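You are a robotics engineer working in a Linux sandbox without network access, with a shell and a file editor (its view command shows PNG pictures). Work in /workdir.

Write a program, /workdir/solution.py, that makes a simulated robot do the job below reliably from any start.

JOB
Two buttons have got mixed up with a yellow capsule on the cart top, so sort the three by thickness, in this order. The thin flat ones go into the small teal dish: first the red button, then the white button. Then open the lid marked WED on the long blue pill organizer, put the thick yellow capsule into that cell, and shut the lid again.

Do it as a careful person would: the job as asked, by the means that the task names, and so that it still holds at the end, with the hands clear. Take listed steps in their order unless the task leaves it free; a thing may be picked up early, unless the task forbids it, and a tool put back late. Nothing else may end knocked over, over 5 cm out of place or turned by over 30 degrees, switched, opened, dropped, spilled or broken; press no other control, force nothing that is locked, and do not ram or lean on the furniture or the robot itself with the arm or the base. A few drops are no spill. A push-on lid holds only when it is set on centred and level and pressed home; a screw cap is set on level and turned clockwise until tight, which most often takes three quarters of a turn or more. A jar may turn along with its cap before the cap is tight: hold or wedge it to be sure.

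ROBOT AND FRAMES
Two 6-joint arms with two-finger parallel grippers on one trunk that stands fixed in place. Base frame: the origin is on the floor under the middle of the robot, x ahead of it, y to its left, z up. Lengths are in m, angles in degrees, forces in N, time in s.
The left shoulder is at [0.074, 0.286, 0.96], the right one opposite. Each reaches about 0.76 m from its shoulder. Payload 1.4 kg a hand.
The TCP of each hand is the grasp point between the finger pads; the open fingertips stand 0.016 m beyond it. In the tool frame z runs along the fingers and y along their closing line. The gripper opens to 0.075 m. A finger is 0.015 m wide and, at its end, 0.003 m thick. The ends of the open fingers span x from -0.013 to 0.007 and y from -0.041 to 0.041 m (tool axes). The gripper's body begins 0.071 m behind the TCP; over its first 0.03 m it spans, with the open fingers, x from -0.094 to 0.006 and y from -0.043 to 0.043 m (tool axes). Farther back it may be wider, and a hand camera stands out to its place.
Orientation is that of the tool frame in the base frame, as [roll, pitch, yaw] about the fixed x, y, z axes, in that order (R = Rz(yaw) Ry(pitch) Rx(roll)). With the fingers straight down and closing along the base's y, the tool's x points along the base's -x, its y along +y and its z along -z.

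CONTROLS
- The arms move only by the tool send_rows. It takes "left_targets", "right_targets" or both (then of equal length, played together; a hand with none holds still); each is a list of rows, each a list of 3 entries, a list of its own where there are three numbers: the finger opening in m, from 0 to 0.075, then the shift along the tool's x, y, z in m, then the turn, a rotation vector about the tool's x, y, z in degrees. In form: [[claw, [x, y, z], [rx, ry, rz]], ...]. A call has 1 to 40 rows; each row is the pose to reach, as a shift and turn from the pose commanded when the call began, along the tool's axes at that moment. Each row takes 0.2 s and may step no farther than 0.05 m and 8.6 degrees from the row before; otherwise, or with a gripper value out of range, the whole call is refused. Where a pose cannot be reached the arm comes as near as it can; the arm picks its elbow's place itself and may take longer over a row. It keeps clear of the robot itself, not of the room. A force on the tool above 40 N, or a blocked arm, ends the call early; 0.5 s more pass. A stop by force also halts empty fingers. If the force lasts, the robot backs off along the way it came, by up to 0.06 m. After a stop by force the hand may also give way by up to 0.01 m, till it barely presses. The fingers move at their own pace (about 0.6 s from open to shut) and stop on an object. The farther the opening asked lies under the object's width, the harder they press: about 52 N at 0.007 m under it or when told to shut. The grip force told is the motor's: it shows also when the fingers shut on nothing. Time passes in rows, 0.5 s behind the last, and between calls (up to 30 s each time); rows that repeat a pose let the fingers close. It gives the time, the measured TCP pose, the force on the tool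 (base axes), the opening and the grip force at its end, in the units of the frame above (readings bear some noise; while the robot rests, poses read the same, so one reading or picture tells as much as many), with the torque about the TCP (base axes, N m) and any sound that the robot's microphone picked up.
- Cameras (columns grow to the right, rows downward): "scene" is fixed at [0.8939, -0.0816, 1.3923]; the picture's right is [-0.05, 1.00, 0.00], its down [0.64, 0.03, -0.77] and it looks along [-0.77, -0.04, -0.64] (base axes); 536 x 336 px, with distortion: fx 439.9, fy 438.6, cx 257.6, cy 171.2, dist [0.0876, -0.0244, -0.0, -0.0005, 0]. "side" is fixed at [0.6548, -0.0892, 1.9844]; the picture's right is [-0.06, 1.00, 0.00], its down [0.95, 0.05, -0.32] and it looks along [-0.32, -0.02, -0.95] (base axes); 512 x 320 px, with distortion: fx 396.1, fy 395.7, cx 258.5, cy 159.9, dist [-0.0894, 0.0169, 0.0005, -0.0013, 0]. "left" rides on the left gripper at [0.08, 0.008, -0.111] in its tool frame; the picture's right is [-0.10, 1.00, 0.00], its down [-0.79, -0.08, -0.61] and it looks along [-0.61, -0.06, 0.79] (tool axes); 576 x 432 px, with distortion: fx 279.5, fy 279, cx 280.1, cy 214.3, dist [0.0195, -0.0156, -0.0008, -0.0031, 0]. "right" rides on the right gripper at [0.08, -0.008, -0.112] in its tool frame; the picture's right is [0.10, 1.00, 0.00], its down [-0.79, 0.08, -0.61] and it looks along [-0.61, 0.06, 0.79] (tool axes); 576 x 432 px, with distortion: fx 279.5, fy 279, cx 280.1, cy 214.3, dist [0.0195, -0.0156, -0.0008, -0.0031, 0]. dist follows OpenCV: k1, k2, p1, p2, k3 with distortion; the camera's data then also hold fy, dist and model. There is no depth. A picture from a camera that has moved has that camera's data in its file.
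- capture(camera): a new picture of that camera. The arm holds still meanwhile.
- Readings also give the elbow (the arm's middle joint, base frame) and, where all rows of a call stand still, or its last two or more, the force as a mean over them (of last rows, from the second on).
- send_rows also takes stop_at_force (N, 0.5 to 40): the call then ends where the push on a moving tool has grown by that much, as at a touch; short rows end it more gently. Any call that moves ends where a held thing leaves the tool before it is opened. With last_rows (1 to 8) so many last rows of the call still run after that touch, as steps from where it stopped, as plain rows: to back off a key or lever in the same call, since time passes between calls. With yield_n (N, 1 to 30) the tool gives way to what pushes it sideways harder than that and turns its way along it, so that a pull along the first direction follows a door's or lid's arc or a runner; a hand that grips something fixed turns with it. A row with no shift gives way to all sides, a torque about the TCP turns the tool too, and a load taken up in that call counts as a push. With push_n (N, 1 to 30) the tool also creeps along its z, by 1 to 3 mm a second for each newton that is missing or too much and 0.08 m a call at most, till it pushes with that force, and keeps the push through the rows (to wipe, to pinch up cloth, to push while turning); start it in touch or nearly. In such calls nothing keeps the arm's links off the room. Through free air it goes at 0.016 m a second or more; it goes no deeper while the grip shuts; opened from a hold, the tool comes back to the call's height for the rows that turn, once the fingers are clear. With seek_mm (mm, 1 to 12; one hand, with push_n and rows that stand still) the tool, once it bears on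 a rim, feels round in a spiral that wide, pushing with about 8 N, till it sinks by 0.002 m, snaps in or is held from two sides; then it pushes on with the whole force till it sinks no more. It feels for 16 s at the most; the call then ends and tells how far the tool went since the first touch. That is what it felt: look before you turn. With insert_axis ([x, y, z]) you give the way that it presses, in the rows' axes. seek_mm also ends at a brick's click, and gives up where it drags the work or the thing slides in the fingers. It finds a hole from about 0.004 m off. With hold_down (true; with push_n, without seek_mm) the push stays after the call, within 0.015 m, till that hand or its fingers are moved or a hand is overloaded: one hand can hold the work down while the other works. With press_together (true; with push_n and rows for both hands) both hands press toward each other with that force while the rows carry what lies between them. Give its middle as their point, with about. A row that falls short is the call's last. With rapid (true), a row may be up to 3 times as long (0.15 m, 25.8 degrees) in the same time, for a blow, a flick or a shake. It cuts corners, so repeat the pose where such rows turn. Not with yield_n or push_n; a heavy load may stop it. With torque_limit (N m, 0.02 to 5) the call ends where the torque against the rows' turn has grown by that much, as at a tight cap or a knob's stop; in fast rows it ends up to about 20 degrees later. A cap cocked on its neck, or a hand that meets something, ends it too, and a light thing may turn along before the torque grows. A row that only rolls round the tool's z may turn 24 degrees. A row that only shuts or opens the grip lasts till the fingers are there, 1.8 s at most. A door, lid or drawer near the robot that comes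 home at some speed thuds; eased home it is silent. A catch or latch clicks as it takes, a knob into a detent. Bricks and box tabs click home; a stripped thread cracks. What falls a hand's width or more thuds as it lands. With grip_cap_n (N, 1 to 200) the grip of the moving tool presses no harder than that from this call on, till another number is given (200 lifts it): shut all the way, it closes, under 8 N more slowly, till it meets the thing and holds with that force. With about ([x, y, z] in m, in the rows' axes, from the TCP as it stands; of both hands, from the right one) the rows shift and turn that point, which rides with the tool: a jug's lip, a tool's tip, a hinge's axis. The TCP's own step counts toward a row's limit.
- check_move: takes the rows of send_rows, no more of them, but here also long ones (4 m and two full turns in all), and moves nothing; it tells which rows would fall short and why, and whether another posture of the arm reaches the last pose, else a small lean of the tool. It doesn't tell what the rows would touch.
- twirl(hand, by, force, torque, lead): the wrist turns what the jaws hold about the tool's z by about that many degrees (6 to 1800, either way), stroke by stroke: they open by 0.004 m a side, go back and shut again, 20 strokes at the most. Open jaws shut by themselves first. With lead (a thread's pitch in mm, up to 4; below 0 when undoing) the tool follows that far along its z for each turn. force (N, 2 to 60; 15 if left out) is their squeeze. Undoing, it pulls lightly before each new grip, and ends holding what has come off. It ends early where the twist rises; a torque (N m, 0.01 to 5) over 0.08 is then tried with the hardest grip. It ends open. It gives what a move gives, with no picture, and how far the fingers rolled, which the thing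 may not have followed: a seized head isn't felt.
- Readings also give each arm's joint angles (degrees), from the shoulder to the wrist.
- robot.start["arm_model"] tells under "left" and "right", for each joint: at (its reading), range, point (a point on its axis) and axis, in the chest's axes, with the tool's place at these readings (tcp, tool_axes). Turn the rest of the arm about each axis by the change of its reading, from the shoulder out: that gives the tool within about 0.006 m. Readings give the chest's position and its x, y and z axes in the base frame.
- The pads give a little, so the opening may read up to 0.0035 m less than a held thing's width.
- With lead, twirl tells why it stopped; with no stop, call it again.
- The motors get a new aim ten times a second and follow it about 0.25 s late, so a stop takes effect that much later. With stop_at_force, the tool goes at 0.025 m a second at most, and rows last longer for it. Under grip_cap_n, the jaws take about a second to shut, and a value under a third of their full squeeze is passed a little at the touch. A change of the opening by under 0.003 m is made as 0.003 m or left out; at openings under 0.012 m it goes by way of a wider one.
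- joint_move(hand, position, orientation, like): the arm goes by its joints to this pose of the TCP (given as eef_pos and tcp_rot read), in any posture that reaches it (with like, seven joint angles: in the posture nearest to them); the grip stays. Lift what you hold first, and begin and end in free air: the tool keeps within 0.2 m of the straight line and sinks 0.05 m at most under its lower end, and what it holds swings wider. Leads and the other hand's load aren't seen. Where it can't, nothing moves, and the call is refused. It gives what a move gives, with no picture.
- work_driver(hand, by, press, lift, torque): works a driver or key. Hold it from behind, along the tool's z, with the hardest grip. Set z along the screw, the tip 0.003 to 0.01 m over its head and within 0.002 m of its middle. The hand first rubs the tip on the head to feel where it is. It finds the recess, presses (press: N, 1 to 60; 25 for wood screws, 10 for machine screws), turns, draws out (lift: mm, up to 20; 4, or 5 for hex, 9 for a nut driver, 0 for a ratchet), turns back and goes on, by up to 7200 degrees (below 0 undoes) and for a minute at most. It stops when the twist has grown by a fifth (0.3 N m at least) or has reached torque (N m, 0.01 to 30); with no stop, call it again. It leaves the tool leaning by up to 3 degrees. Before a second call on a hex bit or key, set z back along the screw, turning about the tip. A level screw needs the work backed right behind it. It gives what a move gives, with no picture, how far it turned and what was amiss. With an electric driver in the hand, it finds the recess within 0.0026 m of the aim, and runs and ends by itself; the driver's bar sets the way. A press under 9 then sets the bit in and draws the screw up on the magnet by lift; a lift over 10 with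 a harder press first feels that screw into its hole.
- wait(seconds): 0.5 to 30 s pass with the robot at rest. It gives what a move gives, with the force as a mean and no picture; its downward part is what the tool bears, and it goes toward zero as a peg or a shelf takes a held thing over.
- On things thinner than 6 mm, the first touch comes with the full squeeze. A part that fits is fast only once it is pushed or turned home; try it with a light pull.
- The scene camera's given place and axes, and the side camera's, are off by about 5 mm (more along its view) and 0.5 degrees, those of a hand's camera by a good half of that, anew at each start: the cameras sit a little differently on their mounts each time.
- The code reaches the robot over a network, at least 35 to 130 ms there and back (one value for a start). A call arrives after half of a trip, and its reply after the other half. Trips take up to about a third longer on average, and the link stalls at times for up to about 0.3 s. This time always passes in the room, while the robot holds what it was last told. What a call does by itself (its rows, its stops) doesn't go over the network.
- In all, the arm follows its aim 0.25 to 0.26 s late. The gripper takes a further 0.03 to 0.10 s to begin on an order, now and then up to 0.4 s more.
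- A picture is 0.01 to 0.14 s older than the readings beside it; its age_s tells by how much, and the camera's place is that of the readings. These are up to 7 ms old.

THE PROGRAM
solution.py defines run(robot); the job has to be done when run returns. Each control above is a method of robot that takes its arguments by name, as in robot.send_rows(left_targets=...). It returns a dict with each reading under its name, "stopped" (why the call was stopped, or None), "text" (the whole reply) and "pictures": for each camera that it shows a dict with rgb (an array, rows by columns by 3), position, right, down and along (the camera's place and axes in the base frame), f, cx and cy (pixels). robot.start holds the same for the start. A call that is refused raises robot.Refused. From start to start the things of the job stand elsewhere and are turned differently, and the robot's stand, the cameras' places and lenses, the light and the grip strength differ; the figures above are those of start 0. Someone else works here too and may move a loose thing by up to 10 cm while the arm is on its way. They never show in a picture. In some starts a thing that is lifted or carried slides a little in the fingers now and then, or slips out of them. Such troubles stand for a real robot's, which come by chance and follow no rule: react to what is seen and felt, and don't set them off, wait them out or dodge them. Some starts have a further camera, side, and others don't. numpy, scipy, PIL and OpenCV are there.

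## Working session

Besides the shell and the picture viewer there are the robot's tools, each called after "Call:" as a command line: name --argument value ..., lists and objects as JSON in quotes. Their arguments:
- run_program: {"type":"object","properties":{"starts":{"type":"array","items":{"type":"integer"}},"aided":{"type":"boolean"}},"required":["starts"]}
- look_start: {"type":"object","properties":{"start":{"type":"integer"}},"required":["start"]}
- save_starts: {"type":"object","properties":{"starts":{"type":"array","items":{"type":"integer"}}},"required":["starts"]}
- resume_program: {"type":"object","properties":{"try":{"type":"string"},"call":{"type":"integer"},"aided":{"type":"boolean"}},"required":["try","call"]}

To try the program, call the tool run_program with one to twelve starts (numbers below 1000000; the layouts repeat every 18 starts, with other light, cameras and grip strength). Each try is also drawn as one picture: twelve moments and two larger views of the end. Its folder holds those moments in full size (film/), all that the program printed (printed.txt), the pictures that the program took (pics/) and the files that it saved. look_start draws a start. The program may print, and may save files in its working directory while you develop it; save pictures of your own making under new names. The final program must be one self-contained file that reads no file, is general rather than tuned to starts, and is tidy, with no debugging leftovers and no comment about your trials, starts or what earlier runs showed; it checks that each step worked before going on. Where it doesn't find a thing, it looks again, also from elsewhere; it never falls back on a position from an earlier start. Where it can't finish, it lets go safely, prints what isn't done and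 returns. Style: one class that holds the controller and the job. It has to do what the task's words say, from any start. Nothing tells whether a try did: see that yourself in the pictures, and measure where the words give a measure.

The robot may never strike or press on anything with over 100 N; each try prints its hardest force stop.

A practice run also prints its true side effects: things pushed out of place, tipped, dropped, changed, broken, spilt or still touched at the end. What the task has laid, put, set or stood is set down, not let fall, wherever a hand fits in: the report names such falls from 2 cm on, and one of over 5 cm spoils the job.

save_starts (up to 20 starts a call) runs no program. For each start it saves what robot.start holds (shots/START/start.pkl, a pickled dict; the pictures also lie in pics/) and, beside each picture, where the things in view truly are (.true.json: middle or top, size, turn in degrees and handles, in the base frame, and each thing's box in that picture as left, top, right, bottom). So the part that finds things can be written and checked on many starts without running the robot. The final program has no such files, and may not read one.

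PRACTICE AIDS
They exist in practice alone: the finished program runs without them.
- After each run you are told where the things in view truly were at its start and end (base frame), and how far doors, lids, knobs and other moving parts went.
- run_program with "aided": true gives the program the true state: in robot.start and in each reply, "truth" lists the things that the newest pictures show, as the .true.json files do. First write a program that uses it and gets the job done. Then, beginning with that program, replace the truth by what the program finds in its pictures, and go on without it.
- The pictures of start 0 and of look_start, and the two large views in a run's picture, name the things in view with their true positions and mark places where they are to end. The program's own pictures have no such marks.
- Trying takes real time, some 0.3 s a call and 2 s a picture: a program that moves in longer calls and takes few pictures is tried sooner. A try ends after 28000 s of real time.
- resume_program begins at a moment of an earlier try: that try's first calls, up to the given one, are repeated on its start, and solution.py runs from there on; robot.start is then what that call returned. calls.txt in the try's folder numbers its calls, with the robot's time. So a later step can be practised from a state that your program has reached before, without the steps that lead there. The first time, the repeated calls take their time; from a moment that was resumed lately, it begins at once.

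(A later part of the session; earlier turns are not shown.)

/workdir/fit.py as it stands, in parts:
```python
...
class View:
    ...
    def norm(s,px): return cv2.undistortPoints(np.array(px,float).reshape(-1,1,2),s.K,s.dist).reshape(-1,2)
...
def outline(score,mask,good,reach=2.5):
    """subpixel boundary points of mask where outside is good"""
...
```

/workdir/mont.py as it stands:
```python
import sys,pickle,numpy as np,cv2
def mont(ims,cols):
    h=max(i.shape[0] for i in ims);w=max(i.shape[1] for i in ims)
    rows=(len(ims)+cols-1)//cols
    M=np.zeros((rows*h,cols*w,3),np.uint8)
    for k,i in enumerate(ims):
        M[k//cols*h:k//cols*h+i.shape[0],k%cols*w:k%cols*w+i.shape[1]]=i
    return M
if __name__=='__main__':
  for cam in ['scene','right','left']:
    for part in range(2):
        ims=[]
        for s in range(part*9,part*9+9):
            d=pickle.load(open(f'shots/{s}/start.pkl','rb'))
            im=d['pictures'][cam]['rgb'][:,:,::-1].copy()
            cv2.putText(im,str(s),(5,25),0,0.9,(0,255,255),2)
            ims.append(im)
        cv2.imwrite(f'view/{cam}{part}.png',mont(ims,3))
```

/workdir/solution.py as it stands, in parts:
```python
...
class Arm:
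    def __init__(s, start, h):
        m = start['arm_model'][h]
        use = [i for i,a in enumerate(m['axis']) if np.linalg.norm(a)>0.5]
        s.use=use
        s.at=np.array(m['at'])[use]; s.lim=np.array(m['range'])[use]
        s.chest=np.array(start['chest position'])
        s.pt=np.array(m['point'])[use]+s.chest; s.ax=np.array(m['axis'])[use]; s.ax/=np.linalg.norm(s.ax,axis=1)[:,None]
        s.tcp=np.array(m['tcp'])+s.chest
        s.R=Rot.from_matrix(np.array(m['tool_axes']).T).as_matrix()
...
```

```bash
cd /workdir
mkdir -p src; cat > src/a_head.py <<'E'
"""Put two buttons into a dish and a capsule into the WED cell of a pill organizer.

The arms' readings are off by millimetres and degrees, so every picture is used twice: the
outlines of the known shapes tell where the things are, and also where the camera truly is.
Lengths are in metres and angles in degrees.
"""
from itertools import product
from types import SimpleNamespace

import cv2
import numpy as np
from scipy import ndimage
from scipy.optimize import least_squares
from scipy.spatial.transform import Rotation

HANDS = ("left", "right")
RED, WHITE, CAPSULE, DISH, ORGANIZER = "red button", "white button", "capsule", "dish", "organizer"
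SMALL = (RED, WHITE, CAPSULE)
DAYS = ("SUN", "MON", "TUE", "WED", "THU", "FRI", "SAT")
UP = np.array([0.0, 0.0, 1.0])

# The organizer's frame: origin under its middle, x toward the hinges, y along the row of cells.
BODY = np.array([0.025, 0.126, 0.024])
CELL_PITCH, CELL_FLOOR = 0.0357, 0.004
LID_LENGTH, LID_WIDTH, LID_TOP = 0.0613, 0.034, 0.0256
HINGE_X, HINGE_Z = 0.0255, 0.025
BUTTON_RADIUS, BUTTON_HEIGHT = 0.0126, 0.003
CAPSULE_RADII = np.array([0.012, 0.005, 0.005])
DISH_RADIUS, DISH_FOOT, DISH_HEIGHT, DISH_FLOOR = 0.0502, 0.034, 0.0202, 0.006

# A finger's sections: depth behind its end, far edge in the tool's x, and thickness.
FINGER_END, FINGER_EDGE = 0.016, 0.005
FINGER = ((0.0, -0.003, 0.0016), (0.022, -0.023, 0.0052), (0.045, -0.046, 0.015),
          (0.06, -0.07, 0.021), (0.071, -0.094, 0.025))


def turn(axis, degrees):
    return Rotation.from_euler(axis, degrees, degrees=True).as_matrix()


def from_vector(degrees):
    return cv2.Rodrigues(np.radians(np.asarray(degrees, float)))[0]


def to_vector(matrix):
    return Rotation.from_matrix(matrix).as_rotvec(degrees=True)


def box(xs, ys, zs):
    return np.array(list(product(xs, ys, zs)), float)


def ring(radius, height, count=32):
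    angle = np.arange(count) * 2 * np.pi / count
    return np.c_[radius * np.cos(angle), radius * np.sin(angle), np.full(count, height)]


def ellipsoid(radii):
    slices = [ring(np.sin(a), np.cos(a), 20) for a in np.linspace(0.05, np.pi - 0.05, 15)]
    return np.concatenate(slices)[:, ::-1] * radii


SOLIDS = {
    RED: np.r_[ring(BUTTON_RADIUS, 0), ring(BUTTON_RADIUS, BUTTON_HEIGHT)],
    WHITE: np.r_[ring(BUTTON_RADIUS, 0), ring(BUTTON_RADIUS, BUTTON_HEIGHT)],
    CAPSULE: ellipsoid(CAPSULE_RADII) + CAPSULE_RADII[2] * UP,
    DISH: np.r_[ring(DISH_FOOT, 0, 48), ring(DISH_RADIUS, DISH_HEIGHT, 48)],
}


def organizer_solids(cell_y, lid_angle):
    """The body, the shut lids on either side of a cell, and that cell's lid."""
    front, end = HINGE_X - LID_LENGTH, 3 * CELL_PITCH + LID_WIDTH / 2
    lid = box((-LID_LENGTH, 0), (cell_y - LID_WIDTH / 2, cell_y + LID_WIDTH / 2),
              (BODY[2] - HINGE_Z, LID_TOP - HINGE_Z))
    solids = [box((-BODY[0], BODY[0]), (-BODY[1], BODY[1]), (0, BODY[2])),
              lid @ turn("y", lid_angle).T + [HINGE_X, 0, HINGE_Z]]
    for side in (-1, 1):
        solids.append(box((front, HINGE_X), (cell_y + side * LID_WIDTH / 2, side * end),
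                          (BODY[2], LID_TOP)))
    return solids


def fingertip_solids(gap):
    return [np.concatenate([box((far, FINGER_EDGE), (side * gap / 2, side * (gap / 2 + thick)),
                                (FINGER_END - depth,)) for depth, far, thick in FINGER[:2]])
            for side in (-1, 1)]


def silhouette(solid, position, axes):
    local = (solid - position) @ axes
    flat = local[:, :2] / np.maximum(local[:, 2:], 0.01)
    return flat[cv2.convexHull(flat.astype(np.float32), returnPoints=False).ravel()]


def outline_error(rays, solids, position, axes):
    """Signed distance of image points, at unit focal length, from the solids' joint outline."""
    error = np.full(len(rays), np.inf)
    for solid in solids:
        hull = silhouette(solid, position, axes)
        edge = np.roll(hull, -1, 0) - hull
        normal = np.c_[edge[:, 1], -edge[:, 0]] / np.linalg.norm(edge, axis=1)[:, None]
        error = np.minimum(error, (rays @ normal.T - (normal * hull).sum(1)).max(1))
    return error


def soften(error, scale):
    """Residuals whose squares add up to a Cauchy loss."""
    return np.sign(error) * scale * np.sqrt(np.log1p((error / scale) ** 2))


def trace(mask, score, backdrop, reach=2.5):
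    """Subpixel points on the rim of a mask, where a trusted backdrop lies outside of it."""
    contours = cv2.findContours(mask.astype(np.uint8), cv2.RETR_EXTERNAL, cv2.CHAIN_APPROX_NONE)[0]
    if not contours:
        return np.zeros((0, 2))
    rim = np.concatenate(contours).reshape(-1, 2)
    smooth = cv2.GaussianBlur(mask.astype(np.float32), (0, 0), 1.5)
    normal = -np.c_[cv2.Sobel(smooth, -1, 1, 0)[rim[:, 1], rim[:, 0]],
                    cv2.Sobel(smooth, -1, 0, 1)[rim[:, 1], rim[:, 0]]]
    normal /= np.linalg.norm(normal, axis=1)[:, None] + 1e-9
    steps = np.linspace(-reach, reach + 1, 15)
    across = rim[:, None] + normal[:, None] * steps[:, None]
    value = ndimage.map_coordinates(score, [across[..., 1], across[..., 0]], order=1, mode="nearest")
    inside, outside = value[:, :2].mean(1), value[:, -2:].mean(1)
    share = np.clip((value - outside[:, None]) / (inside - outside + 1e-9)[:, None], 0, 1)
    offset = steps[0] + ((share[:, 1:] + share[:, :-1]) / 2 * np.diff(steps)).sum(1)
    beyond = rim + normal * (reach + 1.5)
    trusted = ndimage.map_coordinates(backdrop.astype(np.uint8), beyond.T[::-1], order=0) > 0
    return (rim + normal * offset[:, None])[trusted & (inside > outside) & normal.any(1)]


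def to_rays(view, pixels):
    if len(pixels) == 0:
        return np.zeros((0, 2))
    pixels = np.array(pixels, float).reshape(-1, 1, 2)
    return cv2.undistortPoints(pixels, view.matrix, view.dist).reshape(-1, 2)


def to_pixels(view, points):
    """Where points of the room show in a view; far outside it if they can't be seen."""
    local = (np.asarray(points, float) - view.position) @ view.axes
    x, y = np.moveaxis(local[..., :2] / np.maximum(local[..., 2:], 1e-3), -1, 0)
    k1, k2, p1, p2, k3 = view.dist
    r2 = x * x + y * y
    gain = 1 + r2 * (k1 + r2 * (k2 + r2 * k3))
    bent = np.stack([x * gain + 2 * p1 * x * y + p2 * (r2 + 2 * x * x),
                     y * gain + 2 * p2 * x * y + p1 * (r2 + 2 * y * y)], -1)
    pixels = bent * np.diag(view.matrix)[:2] + view.matrix[:2, 2]
    return np.where((r2 < 2.5)[..., None], pixels, -1e4)


def on_level(view, rays, height):
    """Where rays meet a level plane; very far off if they pass above it."""
    way = np.c_[rays, np.ones(len(rays))] @ view.axes.T
    return view.position + way * ((height - view.position[2]) / np.minimum(way[:, 2:], -1e-4))


def sample(view, image, points):
    """An image's values at a two-dimensional array of points of the room."""
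    pixels = to_pixels(view, points).astype(np.float32)
    return cv2.remap(image.astype(np.float32), pixels[..., 0], pixels[..., 1], cv2.INTER_LINEAR)


def grid(xs, ys, height):
    return np.stack(np.broadcast_arrays(xs[:, None], ys[None, :], height), -1)


def colours(rgb):
    """Masks of the colours that matter, and for each thing a score that is high on it."""
    red, green, blue = np.moveaxis(rgb, -1, 0)
    r, g, b = np.moveaxis(cv2.GaussianBlur(rgb, (0, 0), 0.8), -1, 0)
    total = r + g + b + 15
    masks = {
        "wood": ((r - b) / total > 0.05) & (r > 40) & (g > 0.5 * r) & (g < 1.05 * r),
        ORGANIZER: ((b - r) / total > 0.08) & ((b - g) / total > 0.07),
        DISH: ((g - r) / total > 0.07) & ((b - g) / total < 0.05) & (b > 0.65 * g),
        RED: ((r - g) / total > 0.24) & ((g - b) / total < 0.1),
    }
    scores = {
        ORGANIZER: blue - red,
        DISH: green + blue - 2 * red,
        RED: red - 2 * green + blue / 2,
        WHITE: rgb.min(2),
        CAPSULE: (red + green) / 2 - 2 * blue,
    }
    return masks, scores

E
cat > src/b_vision.py <<'E'

    # ---- Seeing ----

    def make_view(self, camera, picture):
        """A picture with its colours sorted and its camera where it is believed to be."""
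        axes = np.array([picture["right"], picture["down"], picture["along"]], float).T
        view = SimpleNamespace(
            camera=camera, rgb=picture["rgb"].astype(np.float32), focal=picture["f"],
            matrix=np.array([[picture["f"], 0, picture["cx"]],
                             [0, picture.get("fy", picture["f"]), picture["cy"]], [0, 0, 1]], float),
            dist=np.array(picture.get("dist", np.zeros(5)), float),
            read_axes=Rotation.from_matrix(axes).as_matrix(),
            pivot=np.array(picture["position"], float), lever=np.zeros(3), outlines={})
        if camera in HANDS:
            arm = self.arms[camera]
            tool = view.read_axes @ arm.camera_axes.T
            view.pivot = view.pivot - tool @ arm.camera_given
            view.lever = tool @ arm.camera_place
        view.masks, view.scores = colours(view.rgb)
        view.position, view.axes = self.camera_pose(view, self.error[camera])
        return view

    @staticmethod
    def camera_pose(view, error):
        """The camera's pose if its readings are off by this shift (mm) and turn."""
        tilt = from_vector(error[3:])
        return view.pivot + error[:3] / 1000 + tilt @ view.lever, tilt @ view.read_axes

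    def floor_under(self, name, place):
        return self.top + (DISH_FLOOR if name in SMALL and self.in_dish(place) else 0.0)

    def in_dish(self, place):
        return DISH in self.things and np.hypot(*(place[:2] - self.things[DISH][:2])) < 0.042

    def solids(self, name, place, floor):
        """A thing's convex parts at a place (x, y, yaw)."""
        parts = organizer_solids(self.cell_y, self.lid_angle) if name == ORGANIZER else [SOLIDS[name]]
        spin = from_vector(place[2] * UP)
        return [part @ spin.T + [place[0], place[1], floor] for part in parts]

    def blobs(self, view, name, least_area):
        """Masks of the patches of a thing's colour that could lie within reach, largest first."""
        count, labels, stats, middles = cv2.connectedComponentsWithStats(view.masks[name].astype(np.uint8))
        spots = on_level(view, to_rays(view, middles), self.top)
        return [labels == k for k in np.argsort(-stats[:, cv2.CC_STAT_AREA])
                if k and stats[k, cv2.CC_STAT_AREA] >= least_area
                and 0.2 < spots[k, 0] < 0.8 and abs(spots[k, 1]) < 0.55]

    def fit_alone(self, view, name, rays, guess, freedom):
        """Fit one thing to an outline. Its size may differ by the freedom, as if seen from
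        another height. Gives its place, that size, and the share of the outline that fits."""
        floor = self.floor_under(name, guess)

        def error(v):
            middle = np.array([v[0] / 1000, v[1] / 1000, floor])
            solids = [middle + (s - middle) * (1 + v[3] / 100)
                      for s in self.solids(name, [middle[0], middle[1], v[2]], floor)]
            return outline_error(rays, solids, view.position, view.axes) * view.focal

        values = np.r_[guess[:2] * 1000, guess[2], 0.0]
        for scale in (10.0, 1.5):
            values = least_squares(
                lambda v: np.r_[soften(error(v), scale), v[3] / (100 * freedom), (v[2] - guess[2]) / 100],
                values, xtol=1e-5, ftol=1e-4, max_nfev=25).x
        place = np.r_[values[:2] / 1000, values[2]]
        return place, 1 + values[3] / 100, np.abs(error(values))

    def perimeter(self, view, name, place):
        solid = np.concatenate(self.solids(name, place, self.floor_under(name, place)))
        hull = silhouette(solid, view.position, view.axes)
        return np.linalg.norm(np.roll(hull, 1, 0) - hull, axis=1).sum() * view.focal

    def find_organizer(self, view):
        blobs = self.blobs(view, ORGANIZER, 120)
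        if not blobs:
            return None
        spots = [on_level(view, to_rays(view, np.argwhere(b)[::5, ::-1]), self.top + 0.02)[:, :2]
                 for b in blobs]
        near = [k for k, s in enumerate(spots) if np.hypot(*(s.mean(0) - spots[0].mean(0))) < 0.25]
        mask = np.any([blobs[k] for k in near], 0)
        rays = to_rays(view, trace(mask, view.scores[ORGANIZER], view.masks["wood"])[::2])
        if len(rays) < 40:
            return None
        spots = np.concatenate([spots[k] for k in near]).astype(np.float32)
        corners = cv2.boxPoints(cv2.minAreaRect(spots))
        side = max(corners[1] - corners[0], corners[2] - corners[1], key=np.linalg.norm)
        guesses = [self.things[ORGANIZER]] if ORGANIZER in self.things else []
        guesses.append(np.r_[corners.mean(0), np.degrees(np.arctan2(side[1], side[0])) % 180 - 90])
        for guess in guesses:
            place, _, error = self.fit_alone(view, ORGANIZER, rays, guess, 0.01)
            if np.percentile(error, 70) < 4:
                return place, rays
        return None

    def find_dish(self, view):
        blobs = self.blobs(view, DISH, 150)
        if not blobs:
            return None
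        rays = to_rays(view, trace(blobs[0], view.scores[DISH], view.masks["wood"])[::2])
        if len(rays) < 15:
            return None
        spots = on_level(view, to_rays(view, np.argwhere(blobs[0])[::5, ::-1]), self.top + DISH_HEIGHT)
        place, size, error = self.fit_alone(view, DISH, rays, np.r_[spots.mean(0)[:2], 0], 0.02)
        seen = 2 * (error < 2).sum() / self.perimeter(view, DISH, place)
        return (place, rays) if seen > 0.3 and abs(size - 1) < 0.15 else None

    def spots_that_stand_out(self, view, name):
        """Points on the cart top where a thing's score peaks, with the scores in and around each."""
        middle = self.things[ORGANIZER]
        xs = np.arange(middle[0] - 0.24, middle[0] + 0.22, 0.0015)
        ys = np.arange(middle[1] - 0.45, middle[1] + 0.35, 0.0015)
        points = grid(xs, ys, self.top + 0.004)
        flat = cv2.GaussianBlur(sample(view, np.maximum(view.scores[name], -15), points), (0, 0), 1.2)
        span = 13 if name == CAPSULE else 23
        around = cv2.morphologyEx(flat, cv2.MORPH_OPEN, cv2.getStructuringElement(cv2.MORPH_ELLIPSE, (span, span)))
        allowed = view.masks[RED] if name == RED else ~(view.masks[RED] | view.masks[ORGANIZER])
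        lids = cv2.morphologyEx(view.masks[ORGANIZER].astype(np.uint8), cv2.MORPH_CLOSE, np.ones((9, 9)))
        rise = cv2.GaussianBlur(flat - around, (0, 0), span / 9)
        rise *= sample(view, allowed & (lids == 0), points) > 0.5
        peaks = np.argwhere((rise == ndimage.maximum_filter(rise, span)) & (rise > 8))
        peaks = sorted(map(tuple, peaks), key=lambda p: -rise[p])[:8]
        return [(points[p], flat[p], around[p]) for p in peaks]

    def find_small(self, view, name):
        """The best of the spots whose outline has the size and shape of a small thing."""
        score = view.scores[name]
        smooth = cv2.GaussianBlur(score, (0, 0), 0.8)
        backdrop = view.masks["wood"] | view.masks[DISH]
        best, best_merit = None, 0.0
        for point, inside, outside in self.spots_that_stand_out(view, name):
            column, row = np.round(to_pixels(view, point)).astype(int)
            radius = 0.0125 * view.focal / ((point - view.position) @ view.axes[:, 2])
            window = np.zeros(score.shape, np.uint8)
            cv2.circle(window, (int(column), int(row)), int(2.2 * radius + 3), 1, -1)
            mask = ndimage.binary_fill_holes((smooth > (inside + outside) / 2) & (window > 0))
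            labels = cv2.connectedComponents(mask.astype(np.uint8), connectivity=4)[1]
            label = ndimage.map_coordinates(labels, [[row], [column]], order=0)[0]
            if not label:
                continue
            mask = labels == label
            rays = to_rays(view, trace(mask, score, backdrop, np.clip(radius / 7, 1.5, 2.5)))
            if len(rays) < 10 or not self.has_colour(name, view.rgb[mask].mean(0)):
                continue
            spots = on_level(view, to_rays(view, np.argwhere(mask)[:, ::-1]), point[2])[:, :2]
            lengthwise = np.linalg.eigh(np.cov(spots.T))[1][:, 1]
            guess = np.r_[spots.mean(0), np.degrees(np.arctan2(lengthwise[1], lengthwise[0]))]
            place, size, error = self.fit_alone(view, name, rays, guess, 0.03)
            fits = error < 0.6 + radius / 40
            seen = min(1.0, 1.1 * fits.sum() / self.perimeter(view, name, place))
            merit = (inside - outside) * seen * fits.mean()
            if seen > 0.42 and fits.mean() > 0.6 and abs(size - 1) < 0.15 and merit > best_merit:
                best, best_merit = (place, rays), merit
            view.debug.append((name, place, size, seen, fits.mean(), inside - outside))
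        return best

    @staticmethod
    def has_colour(name, rgb):
        red, green, blue = rgb
        if name == WHITE:
            return rgb.min() > 0.62 * rgb.max() and rgb.min() > 60
        if name == CAPSULE:
            return 0.52 * red < green < 1.05 * red and blue < 0.62 * green
        return green < 0.55 * red

    def adjust(self, view, found, doubt):
        """Fit the camera's error and the found things' places together to their outlines.
        A thing far from where it was last seen counts as moved."""
        names = list(found)
        floors = [self.floor_under(n, found[n][0]) for n in names]
        scale = np.array([1000, 1000, 1])
        before = self.error[view.camera]

        def residuals(values, width):
            position, axes = self.camera_pose(view, values[:6])
            parts = [(values[:6] - before) / np.repeat(doubt, 3)]
            for name, floor, place in zip(names, floors, values[6:].reshape(-1, 3)):
                first, rays = found[name]
                error = outline_error(rays, self.solids(name, place / scale, floor), position, axes)
                trust = {ORGANIZER: 15, DISH: 4, CAPSULE: 1.5}.get(name, 4)
                parts.append(soften(error * view.focal, width) * trust / np.sqrt(len(rays)))
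                shift = place - self.things.get(name, first) * scale
                parts.append(soften(shift[:2] / 3, 1.5) * (name in self.things))
                parts.append([soften(shift[2], 1.5) if name == ORGANIZER else (place[2] - first[2]) / 100])
            return np.concatenate(parts)

        values = np.r_[before, np.concatenate([found[n][0] * scale for n in names])]
        for width in (4.0, 0.8):
            values = least_squares(residuals, values, args=(width,), xtol=1e-5, ftol=1e-4, max_nfev=20).x
        view.position, view.axes = self.camera_pose(view, values[:6])
        places = values[6:].reshape(-1, 3) / scale
        return values[:6], {n: (place, found[n][1]) for n, place in zip(names, places)}

    def measure(self, view, names):
        """Update the camera's error and the places of the big things and these small ones."""
        view.debug = []
        doubt = (3.0, 1.0) if view.camera in self.aligned else (10.0, 4.0)
        if view.camera not in HANDS:
            doubt = (4.0, 0.4)
        found = {ORGANIZER: self.find_organizer(view), DISH: self.find_dish(view)}
        found = {name: hit for name, hit in found.items() if hit}
        if found:
            _, found = self.adjust(view, found, doubt)
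        if ORGANIZER in found:
            self.things.setdefault(ORGANIZER, found[ORGANIZER][0])
            self.aligned.add(view.camera)
        if ORGANIZER in self.things:
            found.update({name: hit for name in names if (hit := self.find_small(view, name))})
        if found:
            self.error[view.camera], found = self.adjust(view, found, doubt)
        for name, (place, rays) in found.items():
            self.things[name], view.outlines[name] = place, rays
        return view

    def measure_top(self, view):
        """Take the cart top's height from how long the organizer looks."""
        hit = self.find_organizer(view)
        if hit:
            size = self.fit_alone(view, ORGANIZER, hit[1], hit[0], 1.0)[1]
            self.top = view.position[2] - (view.position[2] - self.top) / size

    def calibrate_camera(self, view):
        """Find the hand camera's true place on the hand from the open fingertips' outlines."""
        arm = self.arms[view.camera]
        tips = fingertip_solids(arm.gap)
        red, _, blue = np.moveaxis(view.rgb, -1, 0)
        lit = 2 * red - blue
        tool = SimpleNamespace(matrix=view.matrix, dist=view.dist, position=arm.camera_place, axes=arm.camera_axes)
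        outlines = []
        for tip in tips:
            end, root = to_pixels(tool, [tip[:4].mean(0), tip[4:].mean(0)])
            window = np.zeros(lit.shape, np.uint8)
            cv2.circle(window, tuple(int(v) for v in end), 55, 1, -1)
            smooth = cv2.GaussianBlur(lit, (0, 0), 0.8)
            level = np.percentile(smooth[window > 0], [4, 60])
            mask = (smooth < level @ [0.6, 0.4]) & ~view.masks[ORGANIZER] & ~view.masks[DISH] & (window > 0)
            labels = cv2.connectedComponents(cv2.morphologyEx(mask.astype(np.uint8), cv2.MORPH_OPEN, np.ones((2, 2))))[1]
            under = labels[int(root[1]), int(root[0]) - 12:int(root[0]) + 13]
            if not under.any():
                return
            mask = mask & ndimage.binary_dilation(labels == np.bincount(under[under > 0]).argmax())
            rim = trace(mask, -lit, view.masks["wood"] & (smooth > level.mean()))
            rim = rim[np.linalg.norm(rim - end, axis=1) < 45]
            if len(rim) < 40:
                return
            outlines.append(rim[rim[:, 1] < rim[:, 1].min() + 28])
        rays = [to_rays(view, rim) for rim in outlines]

        def errors(shift):
            return [outline_error(r, [tip], arm.camera_given + shift / 1000, arm.camera_axes) * view.focal
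                    for r, tip in zip(rays, tips)]

        shift = np.zeros(3)
        for width in (8.0, 0.8):
            shift = least_squares(lambda s: np.r_[soften(np.concatenate(errors(s)), width), s / 5], shift).x
        view.tipdebug = (shift, [(len(e), (np.abs(e) < 1).mean()) for e in errors(shift)], rays)
        if all((np.abs(e) < 1).sum() > 42 for e in errors(shift)) and np.abs(shift).max() < 12:
            arm.camera_place, arm.calibrated = arm.camera_given + shift / 1000, True
E
cat > src/a_init.py <<'E'

class PillSorter:
    """The controller and the job."""

    def __init__(self, robot):
        self.robot = robot
        self.reading = dict(robot.start)
        self.arms = {hand: self.make_arm(hand) for hand in HANDS}
        self.error = {camera: np.zeros(6) for camera in robot.start["pictures"]}
        self.aligned = set()
        self.top = self.reading["chest position"][2] - 0.15
        self.things = {}
        self.cell_y, self.lid_angle = 0.0, 0.0

    def make_arm(self, hand):
        model, picture = self.reading["arm_model"][hand], self.reading["pictures"][hand]
        joints = [k for k, axis in enumerate(model["axis"]) if any(axis)]
        chest, chest_axes = np.array(self.reading["chest position"]), np.array(self.reading["chest axes"])
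        position, tool = self.read_pose(hand)
        place = tool.T @ (picture["position"] - position)
        axes = tool.T @ np.array([picture["right"], picture["down"], picture["along"]]).T
        return SimpleNamespace(
            joints=joints, angles=np.array(model["at"])[joints], limits=np.array(model["range"])[joints],
            points=np.array(model["point"])[joints] @ chest_axes + chest,
            axes=np.array(model["axis"])[joints] @ chest_axes, tcp=position, tool=tool,
            camera_given=place, camera_place=place, camera_axes=Rotation.from_matrix(axes).as_matrix(),
            calibrated=False, gap=self.reading[hand + "_finger_gap"], aim=(position, tool))

    def read_pose(self, hand):
        return np.array(self.reading[hand + "_eef_pos"]), turn("xyz", self.reading[hand + "_tcp_rot"])
E
cat > tv.py <<'E'
import pickle,glob,json,os,sys,time
exec(open('src/a_head.py').read()+open('src/a_init.py').read()+open('src/b_vision.py').read())
np.set_printoptions(precision=1,suppress=True,linewidth=200)
def truth(s):
    T={}
    for f in glob.glob(f'shots/{s}/pics/*.true.json'):
        for t in json.load(open(f))['things']:
            if 'centre' in t: T[(t['name'],tuple(t['centre']))]=t
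    return list(T.values())
KEY={RED:'button',WHITE:'button',CAPSULE:'capsule',DISH:'dish',ORGANIZER:'organizer'}
if __name__=='__main__':
  tips=[]
  for s in (list(map(int,sys.argv[1:])) or sorted(map(int,os.listdir('shots')))):
    d=pickle.load(open(f'shots/{s}/start.pkl','rb')); T=truth(s)
    c=PillSorter(SimpleNamespace(start=d)); t0=time.time()
    for k in range(2): c.measure_top(c.make_view('scene',d['pictures']['scene']))
    line=f'{s} top {c.top:.3f}'
    for cam in ['scene','right','left']:
        v=c.make_view(cam,d['pictures'][cam])
        c.measure(v,SMALL)
        if cam!='scene':
            c.calibrate_camera(v)
        line+=f' | {cam[0]}'
        off=0
        for n in [ORGANIZER,DISH,RED,WHITE,CAPSULE]:
            if n not in v.outlines: line+='   --'; continue
            t=min([t for t in T if t['name'].endswith(KEY[n])],key=lambda t:np.hypot(*(c.things[n][:2]-t['centre'][:2])))
            e=(c.things[n][:2]-t['centre'][:2])*1000
            line+=f' {np.hypot(*(e-off)):4.1f}'
            if n==ORGANIZER: off=e
            if n==CAPSULE: line+=f'/{(c.things[n][2]-t["yaw"]+90)%180-90:3.0f}'
        if cam!='scene':
            line+=' T' if c.arms[cam].calibrated else ' t'
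        if len(sys.argv)>1:
            for x in v.debug: print(cam,x[0],x[1]*[1000,1000,1],np.round(x[2:],2).tolist())
            print(getattr(v,'tipdebug',[0,0])[:2],c.error[cam])
    print(line,f'{time.time()-t0:.1f}s',flush=True)
E
python3 tv.py
```

```text
0 top 0.796 | s 17.5  2.8  2.4  4.4   -- | r 16.3  7.7  5.2  6.6  3.2/ -1 t | l 15.6  5.9  2.6  5.1   -- t 2.3s
1 top 0.781 | s  7.3  7.6  3.1  7.6  8.5/-17 | r  6.3  6.3   --  6.5  6.4/-22 t | l  7.0   --  5.1  9.4  3.1/-20 t 2.4s
2 top 0.770 | s 25.4  7.0  3.2  3.0   -- | r 55.8 34.3 30.2 32.8 34.8/-30 t | l 17.9  9.3  4.7  4.1  8.4/-35 t 2.7s
3 top 0.794 | s  9.1  5.0  3.3  3.7 170.3/-63 | r  9.0  3.2  1.4  3.6   -- t | l  8.1   --   --  6.1  0.9/ -1 t 2.2s
4 top 0.775 | s  5.1  7.2  4.4  8.8 125.1/-77 | r  5.5  8.6   --  2.2   -- t | l  6.4  7.8  5.0 12.6  2.3/  9 t 2.5s
5 top 0.801 | s  7.2  3.9  2.8  3.1  4.7/-41 | r  5.6   --  1.0  1.4  3.9/  6 t | l  5.6  2.9  0.2  1.8   -- t 1.9s
6 top 0.785 | s  9.6  4.5  1.3  2.9 243.3/  3 | r   --   --   --   --   -- t | l  9.3  3.5  0.7  1.8  4.1/  5 t 1.8s
7 top 0.798 | s  4.5  1.9  1.7  2.8  4.7/ -0 | r  5.1  2.3  2.3  2.6   -- t | l  4.9  2.5  1.2  2.2   -- t 2.1s
8 top 0.788 | s 24.7  3.5  1.3  5.4 453.9/ 31 | r 25.5   --  1.2  1.8   -- t | l 24.4   --  0.9  1.7   -- t 2.0s
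9 top 0.779 | s 11.3  9.6  1.5  7.1  3.8/-11 | r  9.7  6.5  2.6  6.5  5.6/-14 t | l  6.6  3.5  3.6  4.0   -- t 2.5s
10 top 0.792 | s  6.3  3.6  0.3  2.7  4.8/-27 | r  8.3  6.6  2.9  4.8  6.1/ -3 t | l  5.5  1.8   --  2.6   -- t 2.3s
11 top 0.803 | s 10.4  1.7   --  2.8  2.5/ 17 | r 12.7  4.8  1.0  3.4   -- t | l 10.5  2.6  0.4  1.9  3.1/-14 t 2.2s
12 top 0.775 | s 15.2  5.5  0.5  3.9  5.7/ 16 | r 14.5  4.4   --  1.4  5.8/-25 t | l 14.3 99.5  2.6  3.2  4.8/-45 t 2.5s
13 top 0.734 | s 42.8 14.9  4.5 13.3  9.2/ 23 | r 45.2   --  5.8  8.5  9.6/ 26 t | l 108.1 58.5 68.0 70.6 64.7/ 32 t 2.7s
14 top 0.800 | s  8.3  2.5  2.9  3.6   -- | r  9.1  5.0  3.7  4.3   -- t | l  8.9  5.0  4.0  6.3  2.9/  7 t 2.2s
15 top 0.786 | s  4.1  5.1  4.6  6.3 320.7/ 34 | r  4.0  5.4   --  4.5 288.2/ 83 t | l 74.9 81.4   -- 80.5 81.4/ -3 t 2.3s
16 top 0.787 | s  3.0  2.0  0.3  2.4  6.9/ 16 | r  5.8  7.3  2.7  6.6   -- t | l  6.4  7.8  4.0  7.9   -- t 2.1s
17 top 0.787 | s 15.0  4.0   --  2.6   -- | r 15.2   --   --  0.9   -- t | l 14.8   --  0.9  1.8  2.7/  2 t 1.8s
100 top 0.805 | s 16.1  3.1  1.7  4.5   -- | r 16.2  2.9  1.2  2.5  4.7/ -1 t | l 15.1  2.0   --  1.8   -- t 2.3s
101 top 0.796 | s  4.0  1.1  0.3  1.5   -- | r  3.8  2.2  0.4  2.0  2.9/-11 t | l  3.0  2.1  0.2  2.5  1.3/  7 t 2.4s
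102 top 0.792 | s 10.4  1.6   --  2.7   -- | r 10.4  2.6   --  2.1  3.9/-14 t | l 10.3   --   --  1.8  3.5/  6 t 2.0s
103 top 0.792 | s  1.0  1.2  1.6  3.2  2.8/ -9 | r  2.0  3.8  0.7  3.0   -- t | l  2.0  4.0   --  5.1  3.6/ 28 t 2.2s
104 top 0.781 | s  0.9  4.0  2.3  4.2  5.3/  6 | r  1.9  3.4  0.8  3.1   -- t | l  5.8  8.7  8.4 11.2  3.3/  3 t 2.4s
105 top 0.785 | s 31.3  6.9  5.5  8.8  7.8/-10 | r 31.3  7.5   --  5.0   -- t | l 30.4   --  3.4  4.7   -- t 2.0s
106 top 0.790 | s  9.6  6.0  0.8  5.3 399.2/ 42 | r  9.3   --   --  4.5  6.0/-14 t | l  9.8  4.1  2.3  6.1   -- t 2.1s
107 top 0.799 | s 13.0  4.6   --  3.5 99.0/-79 | r 14.3  7.2  1.7  3.1  1.8/  1 t | l 14.4   --  2.1  3.6  1.5/ -0 t 2.1s
108 top 0.781 | s  5.0  4.2  4.4  6.2  4.5/  1 | r  4.1  4.0  5.8  5.9  2.0/-31 t | l  6.9 10.1  7.9 10.7   -- t 2.4s
109 top 0.801 | s  6.3  2.9  1.9  2.7   -- | r  7.9  5.1   --  6.1  5.0/ 14 t | l  6.9   --  2.2  6.1  1.0/-13 t 2.1s
110 top 0.780 | s 23.0 10.1  5.4  5.8  6.5/ 12 | r 23.5 14.6  7.2  6.4  7.3/  1 t | l 24.3   --  7.3   --   -- t 2.4s
111 top 0.790 | s 12.2  4.5  3.6  4.8   -- | r 12.2  3.7  2.4  2.8   -- t | l 12.0   --   --  4.1  1.6/ -2 t 1.8s
112 top 0.780 | s  6.4  4.5  3.2  4.9   -- | r  7.4  6.7  2.3  5.7   -- t | l  5.4  6.1 10.2  4.3 15.6/  8 t 2.4s
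113 top 0.799 | s  9.2  2.0  2.4  3.6  1.4/  1 | r  8.0   --  0.5  2.1  1.1/ 11 t | l  8.5  2.4  0.8  1.5   -- t 2.1s
114 top 0.801 | s  4.5  1.6   --  2.3   -- | r  5.2  1.5   --  1.3  2.4/  4 t | l  3.1  2.3  0.6  1.4  3.2/ -0 t 2.1s
115 top 0.751 | s 40.7 15.2  8.4  7.3 12.9/-24 | r 41.2   -- 17.5 26.8   -- t | l 76.1 55.9 61.0 60.8   -- t 2.6s
116 top 0.799 | s  4.8  6.3  2.6  3.7   -- | r  5.4   --  2.7  3.1   -- t | l  4.7  6.4  1.5  1.6   -- t 2.1s
117 top 0.808 | s  9.4  2.1  1.2  4.0  1.6/ -7 | r  9.1  4.2  2.9  5.7  0.7/-15 t | l  7.7  2.7  1.4  3.3  3.5/  1 t 2.3s
118 top 0.788 | s  9.3  4.9  2.0  3.9   -- | r 10.4  8.2   --  6.3  3.9/  1 t | l  8.4  1.4   --   --   -- t 2.0s
119 top 0.794 | s  9.7  2.3  0.8  2.9  1.3/ -0 | r  9.1  4.0  1.7  3.4  2.3/-77 t | l  8.7  1.2  0.5  2.2  2.1/ 14 t 2.3s
120 top 0.802 | s  8.0  3.9   --  4.9   -- | r  9.2  5.3   --  3.7  4.9/ 17 t | l  7.2  2.4  0.7  2.0  2.2/  6 t 2.1s
121 top 0.782 | s 14.3  5.7  3.1  5.7  5.7/  8 | r 14.7  6.3  2.6  7.2  6.5/ 80 t | l 13.2  4.5   --  8.9  4.9/ 38 t 2.3s
122 top 0.779 | s 16.1  5.0  2.2  4.5   -- | r 15.4  5.4  3.7  5.1   -- t | l 16.4 27.1 64.9 69.8   -- t 2.1s
123 top 0.798 | s  9.4  2.5  2.3  3.9   -- | r 11.7  6.1   --  6.1   -- t | l 10.3  3.5   --  5.0  2.3/ -6 t 2.1s
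124 top 0.794 | s  9.0  2.9  0.9  4.3 233.9/-82 | r  9.3   --   --  4.0   -- t | l  9.7  2.5  0.7  3.1   -- t 2.1s
125 top 0.797 | s 14.7  5.0   --  2.6   -- | r 15.1  5.4  1.0  2.2  2.6/  6 t | l 13.6  4.9  0.4  0.9  1.9/ -6 t 2.3s
126 top 0.799 | s  2.2  4.0  3.4  4.7  3.1/  8 | r  2.1  6.3  5.1  5.9  3.6/  4 t | l  3.2  7.2  4.8  7.5   -- t 2.2s
127 top 0.792 | s 12.0  2.1  1.3  3.5  3.8/-17 | r 15.6  6.4  5.6  9.7   -- t | l 14.0   --  3.8  9.2  1.5/ -7 t 2.3s
128 top 0.797 | s  4.9  5.2  3.7  4.0  5.8/-17 | r  5.8   --  2.3  1.8  4.0/-30 t | l  5.4   --  3.8   --  4.6/-33 t 1.9s
129 top 0.796 | s  8.1  2.4  2.4  2.9   -- | r  9.2  2.2  1.3  1.8  2.6/  8 t | l  8.5   --   --  1.6  3.2/  8 t 2.0s
130 top 0.791 | s 19.8  3.5  2.1  3.0  5.5/  6 | r 21.3  6.1 13.0  4.7   -- t | l 19.7  6.0  3.8 13.9   -- t 2.1s
131 top 0.794 | s  7.1  3.5  2.4  4.3  2.5/-20 | r  9.2   --  1.4  1.1  3.5/  4 t | l  8.4  3.8  0.7  1.1   -- t 2.0s
132 top 0.790 | s  8.4  5.5   --  3.8  3.8/-11 | r  9.0  6.4  4.5  4.5 252.4/-31 t | l  6.5  2.0  1.8  2.6  3.4/ -3 t 2.2s
133 top 0.777 | s  6.9  8.0  3.2  4.5  4.2/-25 | r  6.5   --  1.2  3.1   -- t | l  5.8  4.4  1.6  3.4   -- t 2.3s
134 top 0.799 | s  6.4  2.8  2.0  2.7   -- | r  7.0 92.8  2.2  2.5  6.8/-11 t | l  6.0  4.2   --  0.7   -- t 2.2s
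135 top 0.795 | s 11.6  2.5  1.0  4.8   -- | r  8.7  6.7  3.4  7.4  5.1/  2 t | l 11.6  3.2  2.5  4.4   -- t 2.2s
136 top 0.796 | s  6.3  3.5  1.5  3.7 92.8/-67 | r  6.6  4.6  2.0  3.5   -- t | l  4.7  3.6   --  2.8   -- t 1.9s
137 top 0.797 | s  8.0  3.0   --  1.7  3.2/-14 | r  7.6  2.7  0.6  2.6  3.9/ 19 t | l  6.1  1.8  1.1  2.7  4.4/ 13 t 2.1s
138 top 0.793 | s 17.1  2.7   --  3.1  6.0/-17 | r 15.3  4.3   --  2.9  3.4/-38 t | l 12.0  4.3   --  2.8  6.8/-31 t 2.4s
139 top 0.804 | s 13.1  0.4  1.8  2.3  2.9/ -4 | r 16.2  4.7  3.0  5.8 167.0/ 21 t | l 15.1  2.1   --  5.4  2.7/ -1 t 2.5s
```

```bash
cd /workdir; cat > draw.py <<'E'
from mont import mont
def rays_px(v,r): return cv2.projectPoints(np.c_[r,np.ones(len(r))],np.zeros(3),np.zeros(3),v.matrix,v.dist)[0].reshape(-1,2)
def overlay(c,v,sc=3,crop=None,gamma=0.7,title=''):
    im=(255*(np.clip(v.rgb,0,255)/255)**gamma).astype(np.uint8)[:,:,::-1]
    im=cv2.resize(im,None,fx=sc,fy=sc,interpolation=cv2.INTER_CUBIC)
    P=lambda px:np.round(((px+.5)*sc-.5)*16).astype(np.int32)
    for n,p in c.things.items():
        for s in c.solids(n,p,c.floor_under(n,p)):
            h=silhouette(s,v.position,v.axes)
            if np.abs(h).max()<3: cv2.polylines(im,[P(rays_px(v,h))],True,(0,255,0) if n in v.outlines else (255,255,255),1,cv2.LINE_AA,4)
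    R=list(v.outlines.values())+list(getattr(v,'tipdebug',[0,0,[]])[2])
    if v.camera in HANDS:
        a=c.arms[v.camera]
        for s in fingertip_solids(a.gap):
            cv2.polylines(im,[P(rays_px(v,silhouette(s,a.camera_place,a.camera_axes)))],True,(255,255,0),1,cv2.LINE_AA,4)
    for r in R:
        for p in P(rays_px(v,r)): cv2.circle(im,tuple(map(int,p)),14,(255,0,255),-1,cv2.LINE_AA,4)
    if crop is not None:
        x0,y0,x1,y1=[max(0,int(k*sc)) for k in crop]; im=im[y0:y1,x0:x1].copy()
    cv2.putText(im,title,(4,16),0,0.55,(0,255,255),1)
    return im
E
cat > t.py <<'E'
__name__='x'
exec(open('tv.py').read());exec(open('draw.py').read())
ims=[]
for s,cams in [(13,['scene']),(2,['scene']),(0,['left','right']),(7,['left']),(128,['left'])]:
    d=pickle.load(open(f'shots/{s}/start.pkl','rb'))
    c=PillSorter(SimpleNamespace(start=d)); c.top=0.8
    for cam in ['scene','right','left']:
        v=c.make_view(cam,d['pictures'][cam]); c.measure(v,SMALL)
        if cam!='scene': c.calibrate_camera(v)
        if cam in cams:
            u=to_pixels(v,np.r_[c.things[ORGANIZER][:2],0.8]) if cam=='scene' else [280,200]
            ims.append(overlay(c,v,4,[u[0]-105,u[1]-60,u[0]+105,u[1]+60]))
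            print(s,cam,c.error[cam],getattr(v,'tipdebug',[0,0])[:2])
            for x in v.debug: print('   ',x[0],x[1]*[1000,1000,1],np.round(x[2:],2).tolist())
cv2.imwrite('view/a.png',mont(ims,2))
E
python3 t.py
```

```text
13 scene [ 0.1  0.1 13.1  0.2  0.8  0. ] [0, 0]
    red button [397.4  41.8 126.6] [0.98, 0.87, 1.0, 96.3]
    white button [338.3 -90.1 137.2] [0.99, 0.92, 1.0, 125.39]
    white button [ 484.  -151.3 -274.7] [1.0, 0.33, 0.68, 88.8]
    white button [ 422.1 -154.9  135.5] [1.04, 0.21, 0.12, 44.82]
    white button [ 444.   -82.1 -165.4] [1.01, 0.21, 0.38, 60.49]
    capsule [369.3 104.7 140.7] [1.0, 0.49, 0.46, 28.54]
    capsule [ 467.3  -54.1 -153.5] [1.1, 0.38, 0.21, 15.31]
    capsule [519.  -84.7 109.2] [1.12, 0.68, 0.32, 12.96]
    capsule [ 467.1  274.8 -173.4] [1.03, 0.43, 0.38, 11.41]
    capsule [ 369.7 -163.3  194.4] [1.0, 0.51, 0.75, 12.48]
2 scene [ 0.2 -0.   7.5  0.6  0.6 -0. ] [0, 0]
    red button [327.2  26.  112.3] [0.98, 0.67, 0.94, 104.94]
    white button [365.8  -9.  115. ] [0.99, 0.85, 1.0, 136.86]
    white button [ 484.5 -119.4 -198.6] [1.0, 0.25, 0.7, 65.07]
    white button [ 242.1 -214.9  117.7] [1.01, 0.16, 0.29, 36.11]
    white button [ 434.8 -306.4  170.9] [1.03, 0.2, 0.14, 35.22]
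    white button [ 248.7 -240.9   80.1] [1.04, 0.19, 0.17, 39.59]
    capsule [ 352.8 -260.4  159.6] [1.05, 0.44, 0.24, 28.58]
    capsule [ 547.9 -126.4  114.5] [1.06, 0.61, 0.28, 22.73]
    capsule [ 546.5 -123.3  120.7] [1.06, 0.82, 0.34, 22.15]
    capsule [ 528.6 -108.1  156.6] [1.06, 0.94, 0.39, 16.72]
0 right [  5.7 -13.5   1.8  -0.2   1.7   1.9] (array([-7.7,  1. ,  5.3]), [(33, np.float64(0.7878787878787878)), (48, np.float64(0.7083333333333334))])
    red button [ 363.2 -129.8 -159.3] [0.95, 0.75, 0.87, 119.96]
    white button [322.4  95.  152.3] [1.1, 0.15, 0.13, 171.69]
    white button [ 386.6 -219.8   48.6] [0.99, 0.96, 1.0, 146.63]
    white button [317.7  33.1 447.8] [1.05, 0.12, 0.07, 131.18]
    white button [317.8 -28.7  64.4] [1.05, 0.15, 0.09, 102.57]
    white button [ 525.8 -258.8   40.6] [1.05, 0.2, 0.18, 93.76]
    capsule [389.5  28.  159.8] [0.95, 0.69, 0.88, 46.71]
    capsule [ 332.4 -180.6  107.2] [1.24, 0.46, 0.2, 23.43]
    capsule [ 332.7 -153.2  108.1] [1.23, 0.5, 0.22, 23.19]
    capsule [ 336.  -244.7   92.1] [1.08, 0.22, 0.09, 25.43]
    capsule [ 456.5 -178.8 -172.7] [1.11, 0.4, 0.19, 20.64]
    capsule [ 336.8 -251.    92.7] [1.04, 0.28, 0.16, 23.68]
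    capsule [ 432.6 -210.6   79.9] [1.13, 0.75, 0.32, 20.46]
    capsule [334.2 -15.3 114.8] [1.2, 0.46, 0.21, 20.16]
0 left [4.1 1.6 9.9 1.  0.7 0.3] (array([ 2.1,  3.1, -4.8]), [(57, np.float64(0.631578947368421)), (55, np.float64(0.5636363636363636))])
    red button [ 364.4 -129.    97.2] [0.94, 0.73, 0.85, 123.0]
    red button [ 334.4 -168.5  151.1] [1.03, 0.19, 0.12, 18.45]
    red button [ 331.7 -114.3  141.2] [1.08, 0.24, 0.13, 17.5]
    white button [ 387.9 -219.3  108.1] [0.97, 0.93, 1.0, 132.67]
    white button [ 314.3 -170.4  194.1] [1.06, 0.15, 0.11, 121.35]
    white button [320.8 312.9 149.6] [1.07, 0.16, 0.12, 120.12]
    white button [ 516.  -280.4 -221.6] [1.0, 0.2, 0.47, 158.4]
    capsule [389.9  28.4 156.5] [1.01, 0.62, 0.54, 34.2]
    capsule [ 335.4 -199.9   85.2] [1.13, 0.66, 0.28, 30.57]
    capsule [ 334.8 -229.9   84. ] [1.09, 0.65, 0.4, 28.34]
    capsule [340.6 196.2  91.6] [1.13, 0.42, 0.17, 25.51]
    capsule [334.7 149.  109.4] [1.25, 0.62, 0.17, 25.67]
    capsule [341.1 230.4  93.9] [1.12, 0.51, 0.21, 26.04]
    capsule [340.9 210.6  92.5] [1.12, 0.51, 0.21, 25.52]
    capsule [340.  169.8  92.4] [1.13, 0.45, 0.18, 25.29]
7 left [-6.   8.1  0.3  3.8 -1.8 -2.4] (array([ 0.4, -1.9,  0.3]), [(57, np.float64(0.6491228070175439)), (75, np.float64(0.4533333333333333))])
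    red button [373.9  12.5 135.3] [0.93, 0.74, 0.88, 115.95]
    white button [ 392.4  -70.5 -166.9] [0.96, 0.92, 1.0, 118.5]
    white button [ 309.5 -131.5   92.3] [1.09, 0.3, 0.16, 118.55]
    white button [ 544.2 -213.2  169.7] [1.0, 0.14, 0.43, 161.24]
    white button [ 558.1 -158.3  133.2] [1.02, 0.23, 0.29, 151.7]
    white button [307.7 426.6  61.9] [1.07, 0.12, 0.09, 96.46]
    white button [306.   -1.   42.8] [1.07, 0.15, 0.1, 94.31]
    white button [261.7 -94.5 122.6] [1.13, 0.31, 0.36, 91.52]
    capsule [ 327.2 -104.4   85.8] [1.12, 0.35, 0.15, 27.24]
    capsule [ 327.8 -136.2   85. ] [1.11, 0.48, 0.23, 25.93]
    capsule [327.  255.2  92.2] [1.11, 0.35, 0.15, 23.12]
    capsule [326.2 127.   89.5] [1.08, 0.31, 0.24, 23.05]
    capsule [324.6  82.5  76.1] [1.14, 0.35, 0.22, 21.27]
    capsule [326.3 165.2  89.9] [1.07, 0.24, 0.2, 22.58]
    capsule [327.2 306.6  93.1] [1.1, 0.36, 0.15, 23.25]
    capsule [326.4 139.7  89.8] [1.08, 0.27, 0.22, 22.07]
128 left [-2.4  4.3  0.8  0.   1.4 -0.7] (array([-6.8,  2.6,  7.6]), [(56, np.float64(0.6785714285714286)), (56, np.float64(0.6785714285714286))])
    red button [353.7   1.3 130.6] [0.95, 0.77, 0.91, 128.01]
    white button [301.  -97.8 191.7] [1.1, 0.12, 0.1, 117.49]
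    white button [ 299.9 -185.7   55. ] [1.07, 0.15, 0.08, 115.15]
    white button [298.  399.4 237.9] [1.03, 0.15, 0.1, 113.36]
    white button [299.5 371.4  82.9] [1.07, 0.13, 0.07, 115.39]
    white button [299.3 292.9 110.5] [1.07, 0.15, 0.08, 102.58]
    capsule [406.   31.5 117.2] [0.97, 0.45, 0.6, 43.7]
    capsule [ 322.6 -189.1   83.7] [1.12, 0.68, 0.29, 30.05]
    capsule [322.3 362.4  96.1] [1.15, 0.52, 0.23, 29.44]
    capsule [322.2 295.7  95.1] [1.16, 0.61, 0.26, 28.82]
    capsule [322.3 322.6  95.3] [1.16, 0.64, 0.27, 28.62]
    capsule [321.8 217.5  92.8] [1.15, 0.64, 0.27, 27.48]
    capsule [321.6 201.4  91.4] [1.15, 0.63, 0.26, 28.13]
    capsule [321.7 261.5  94.8] [1.14, 0.67, 0.28, 28.21]
```

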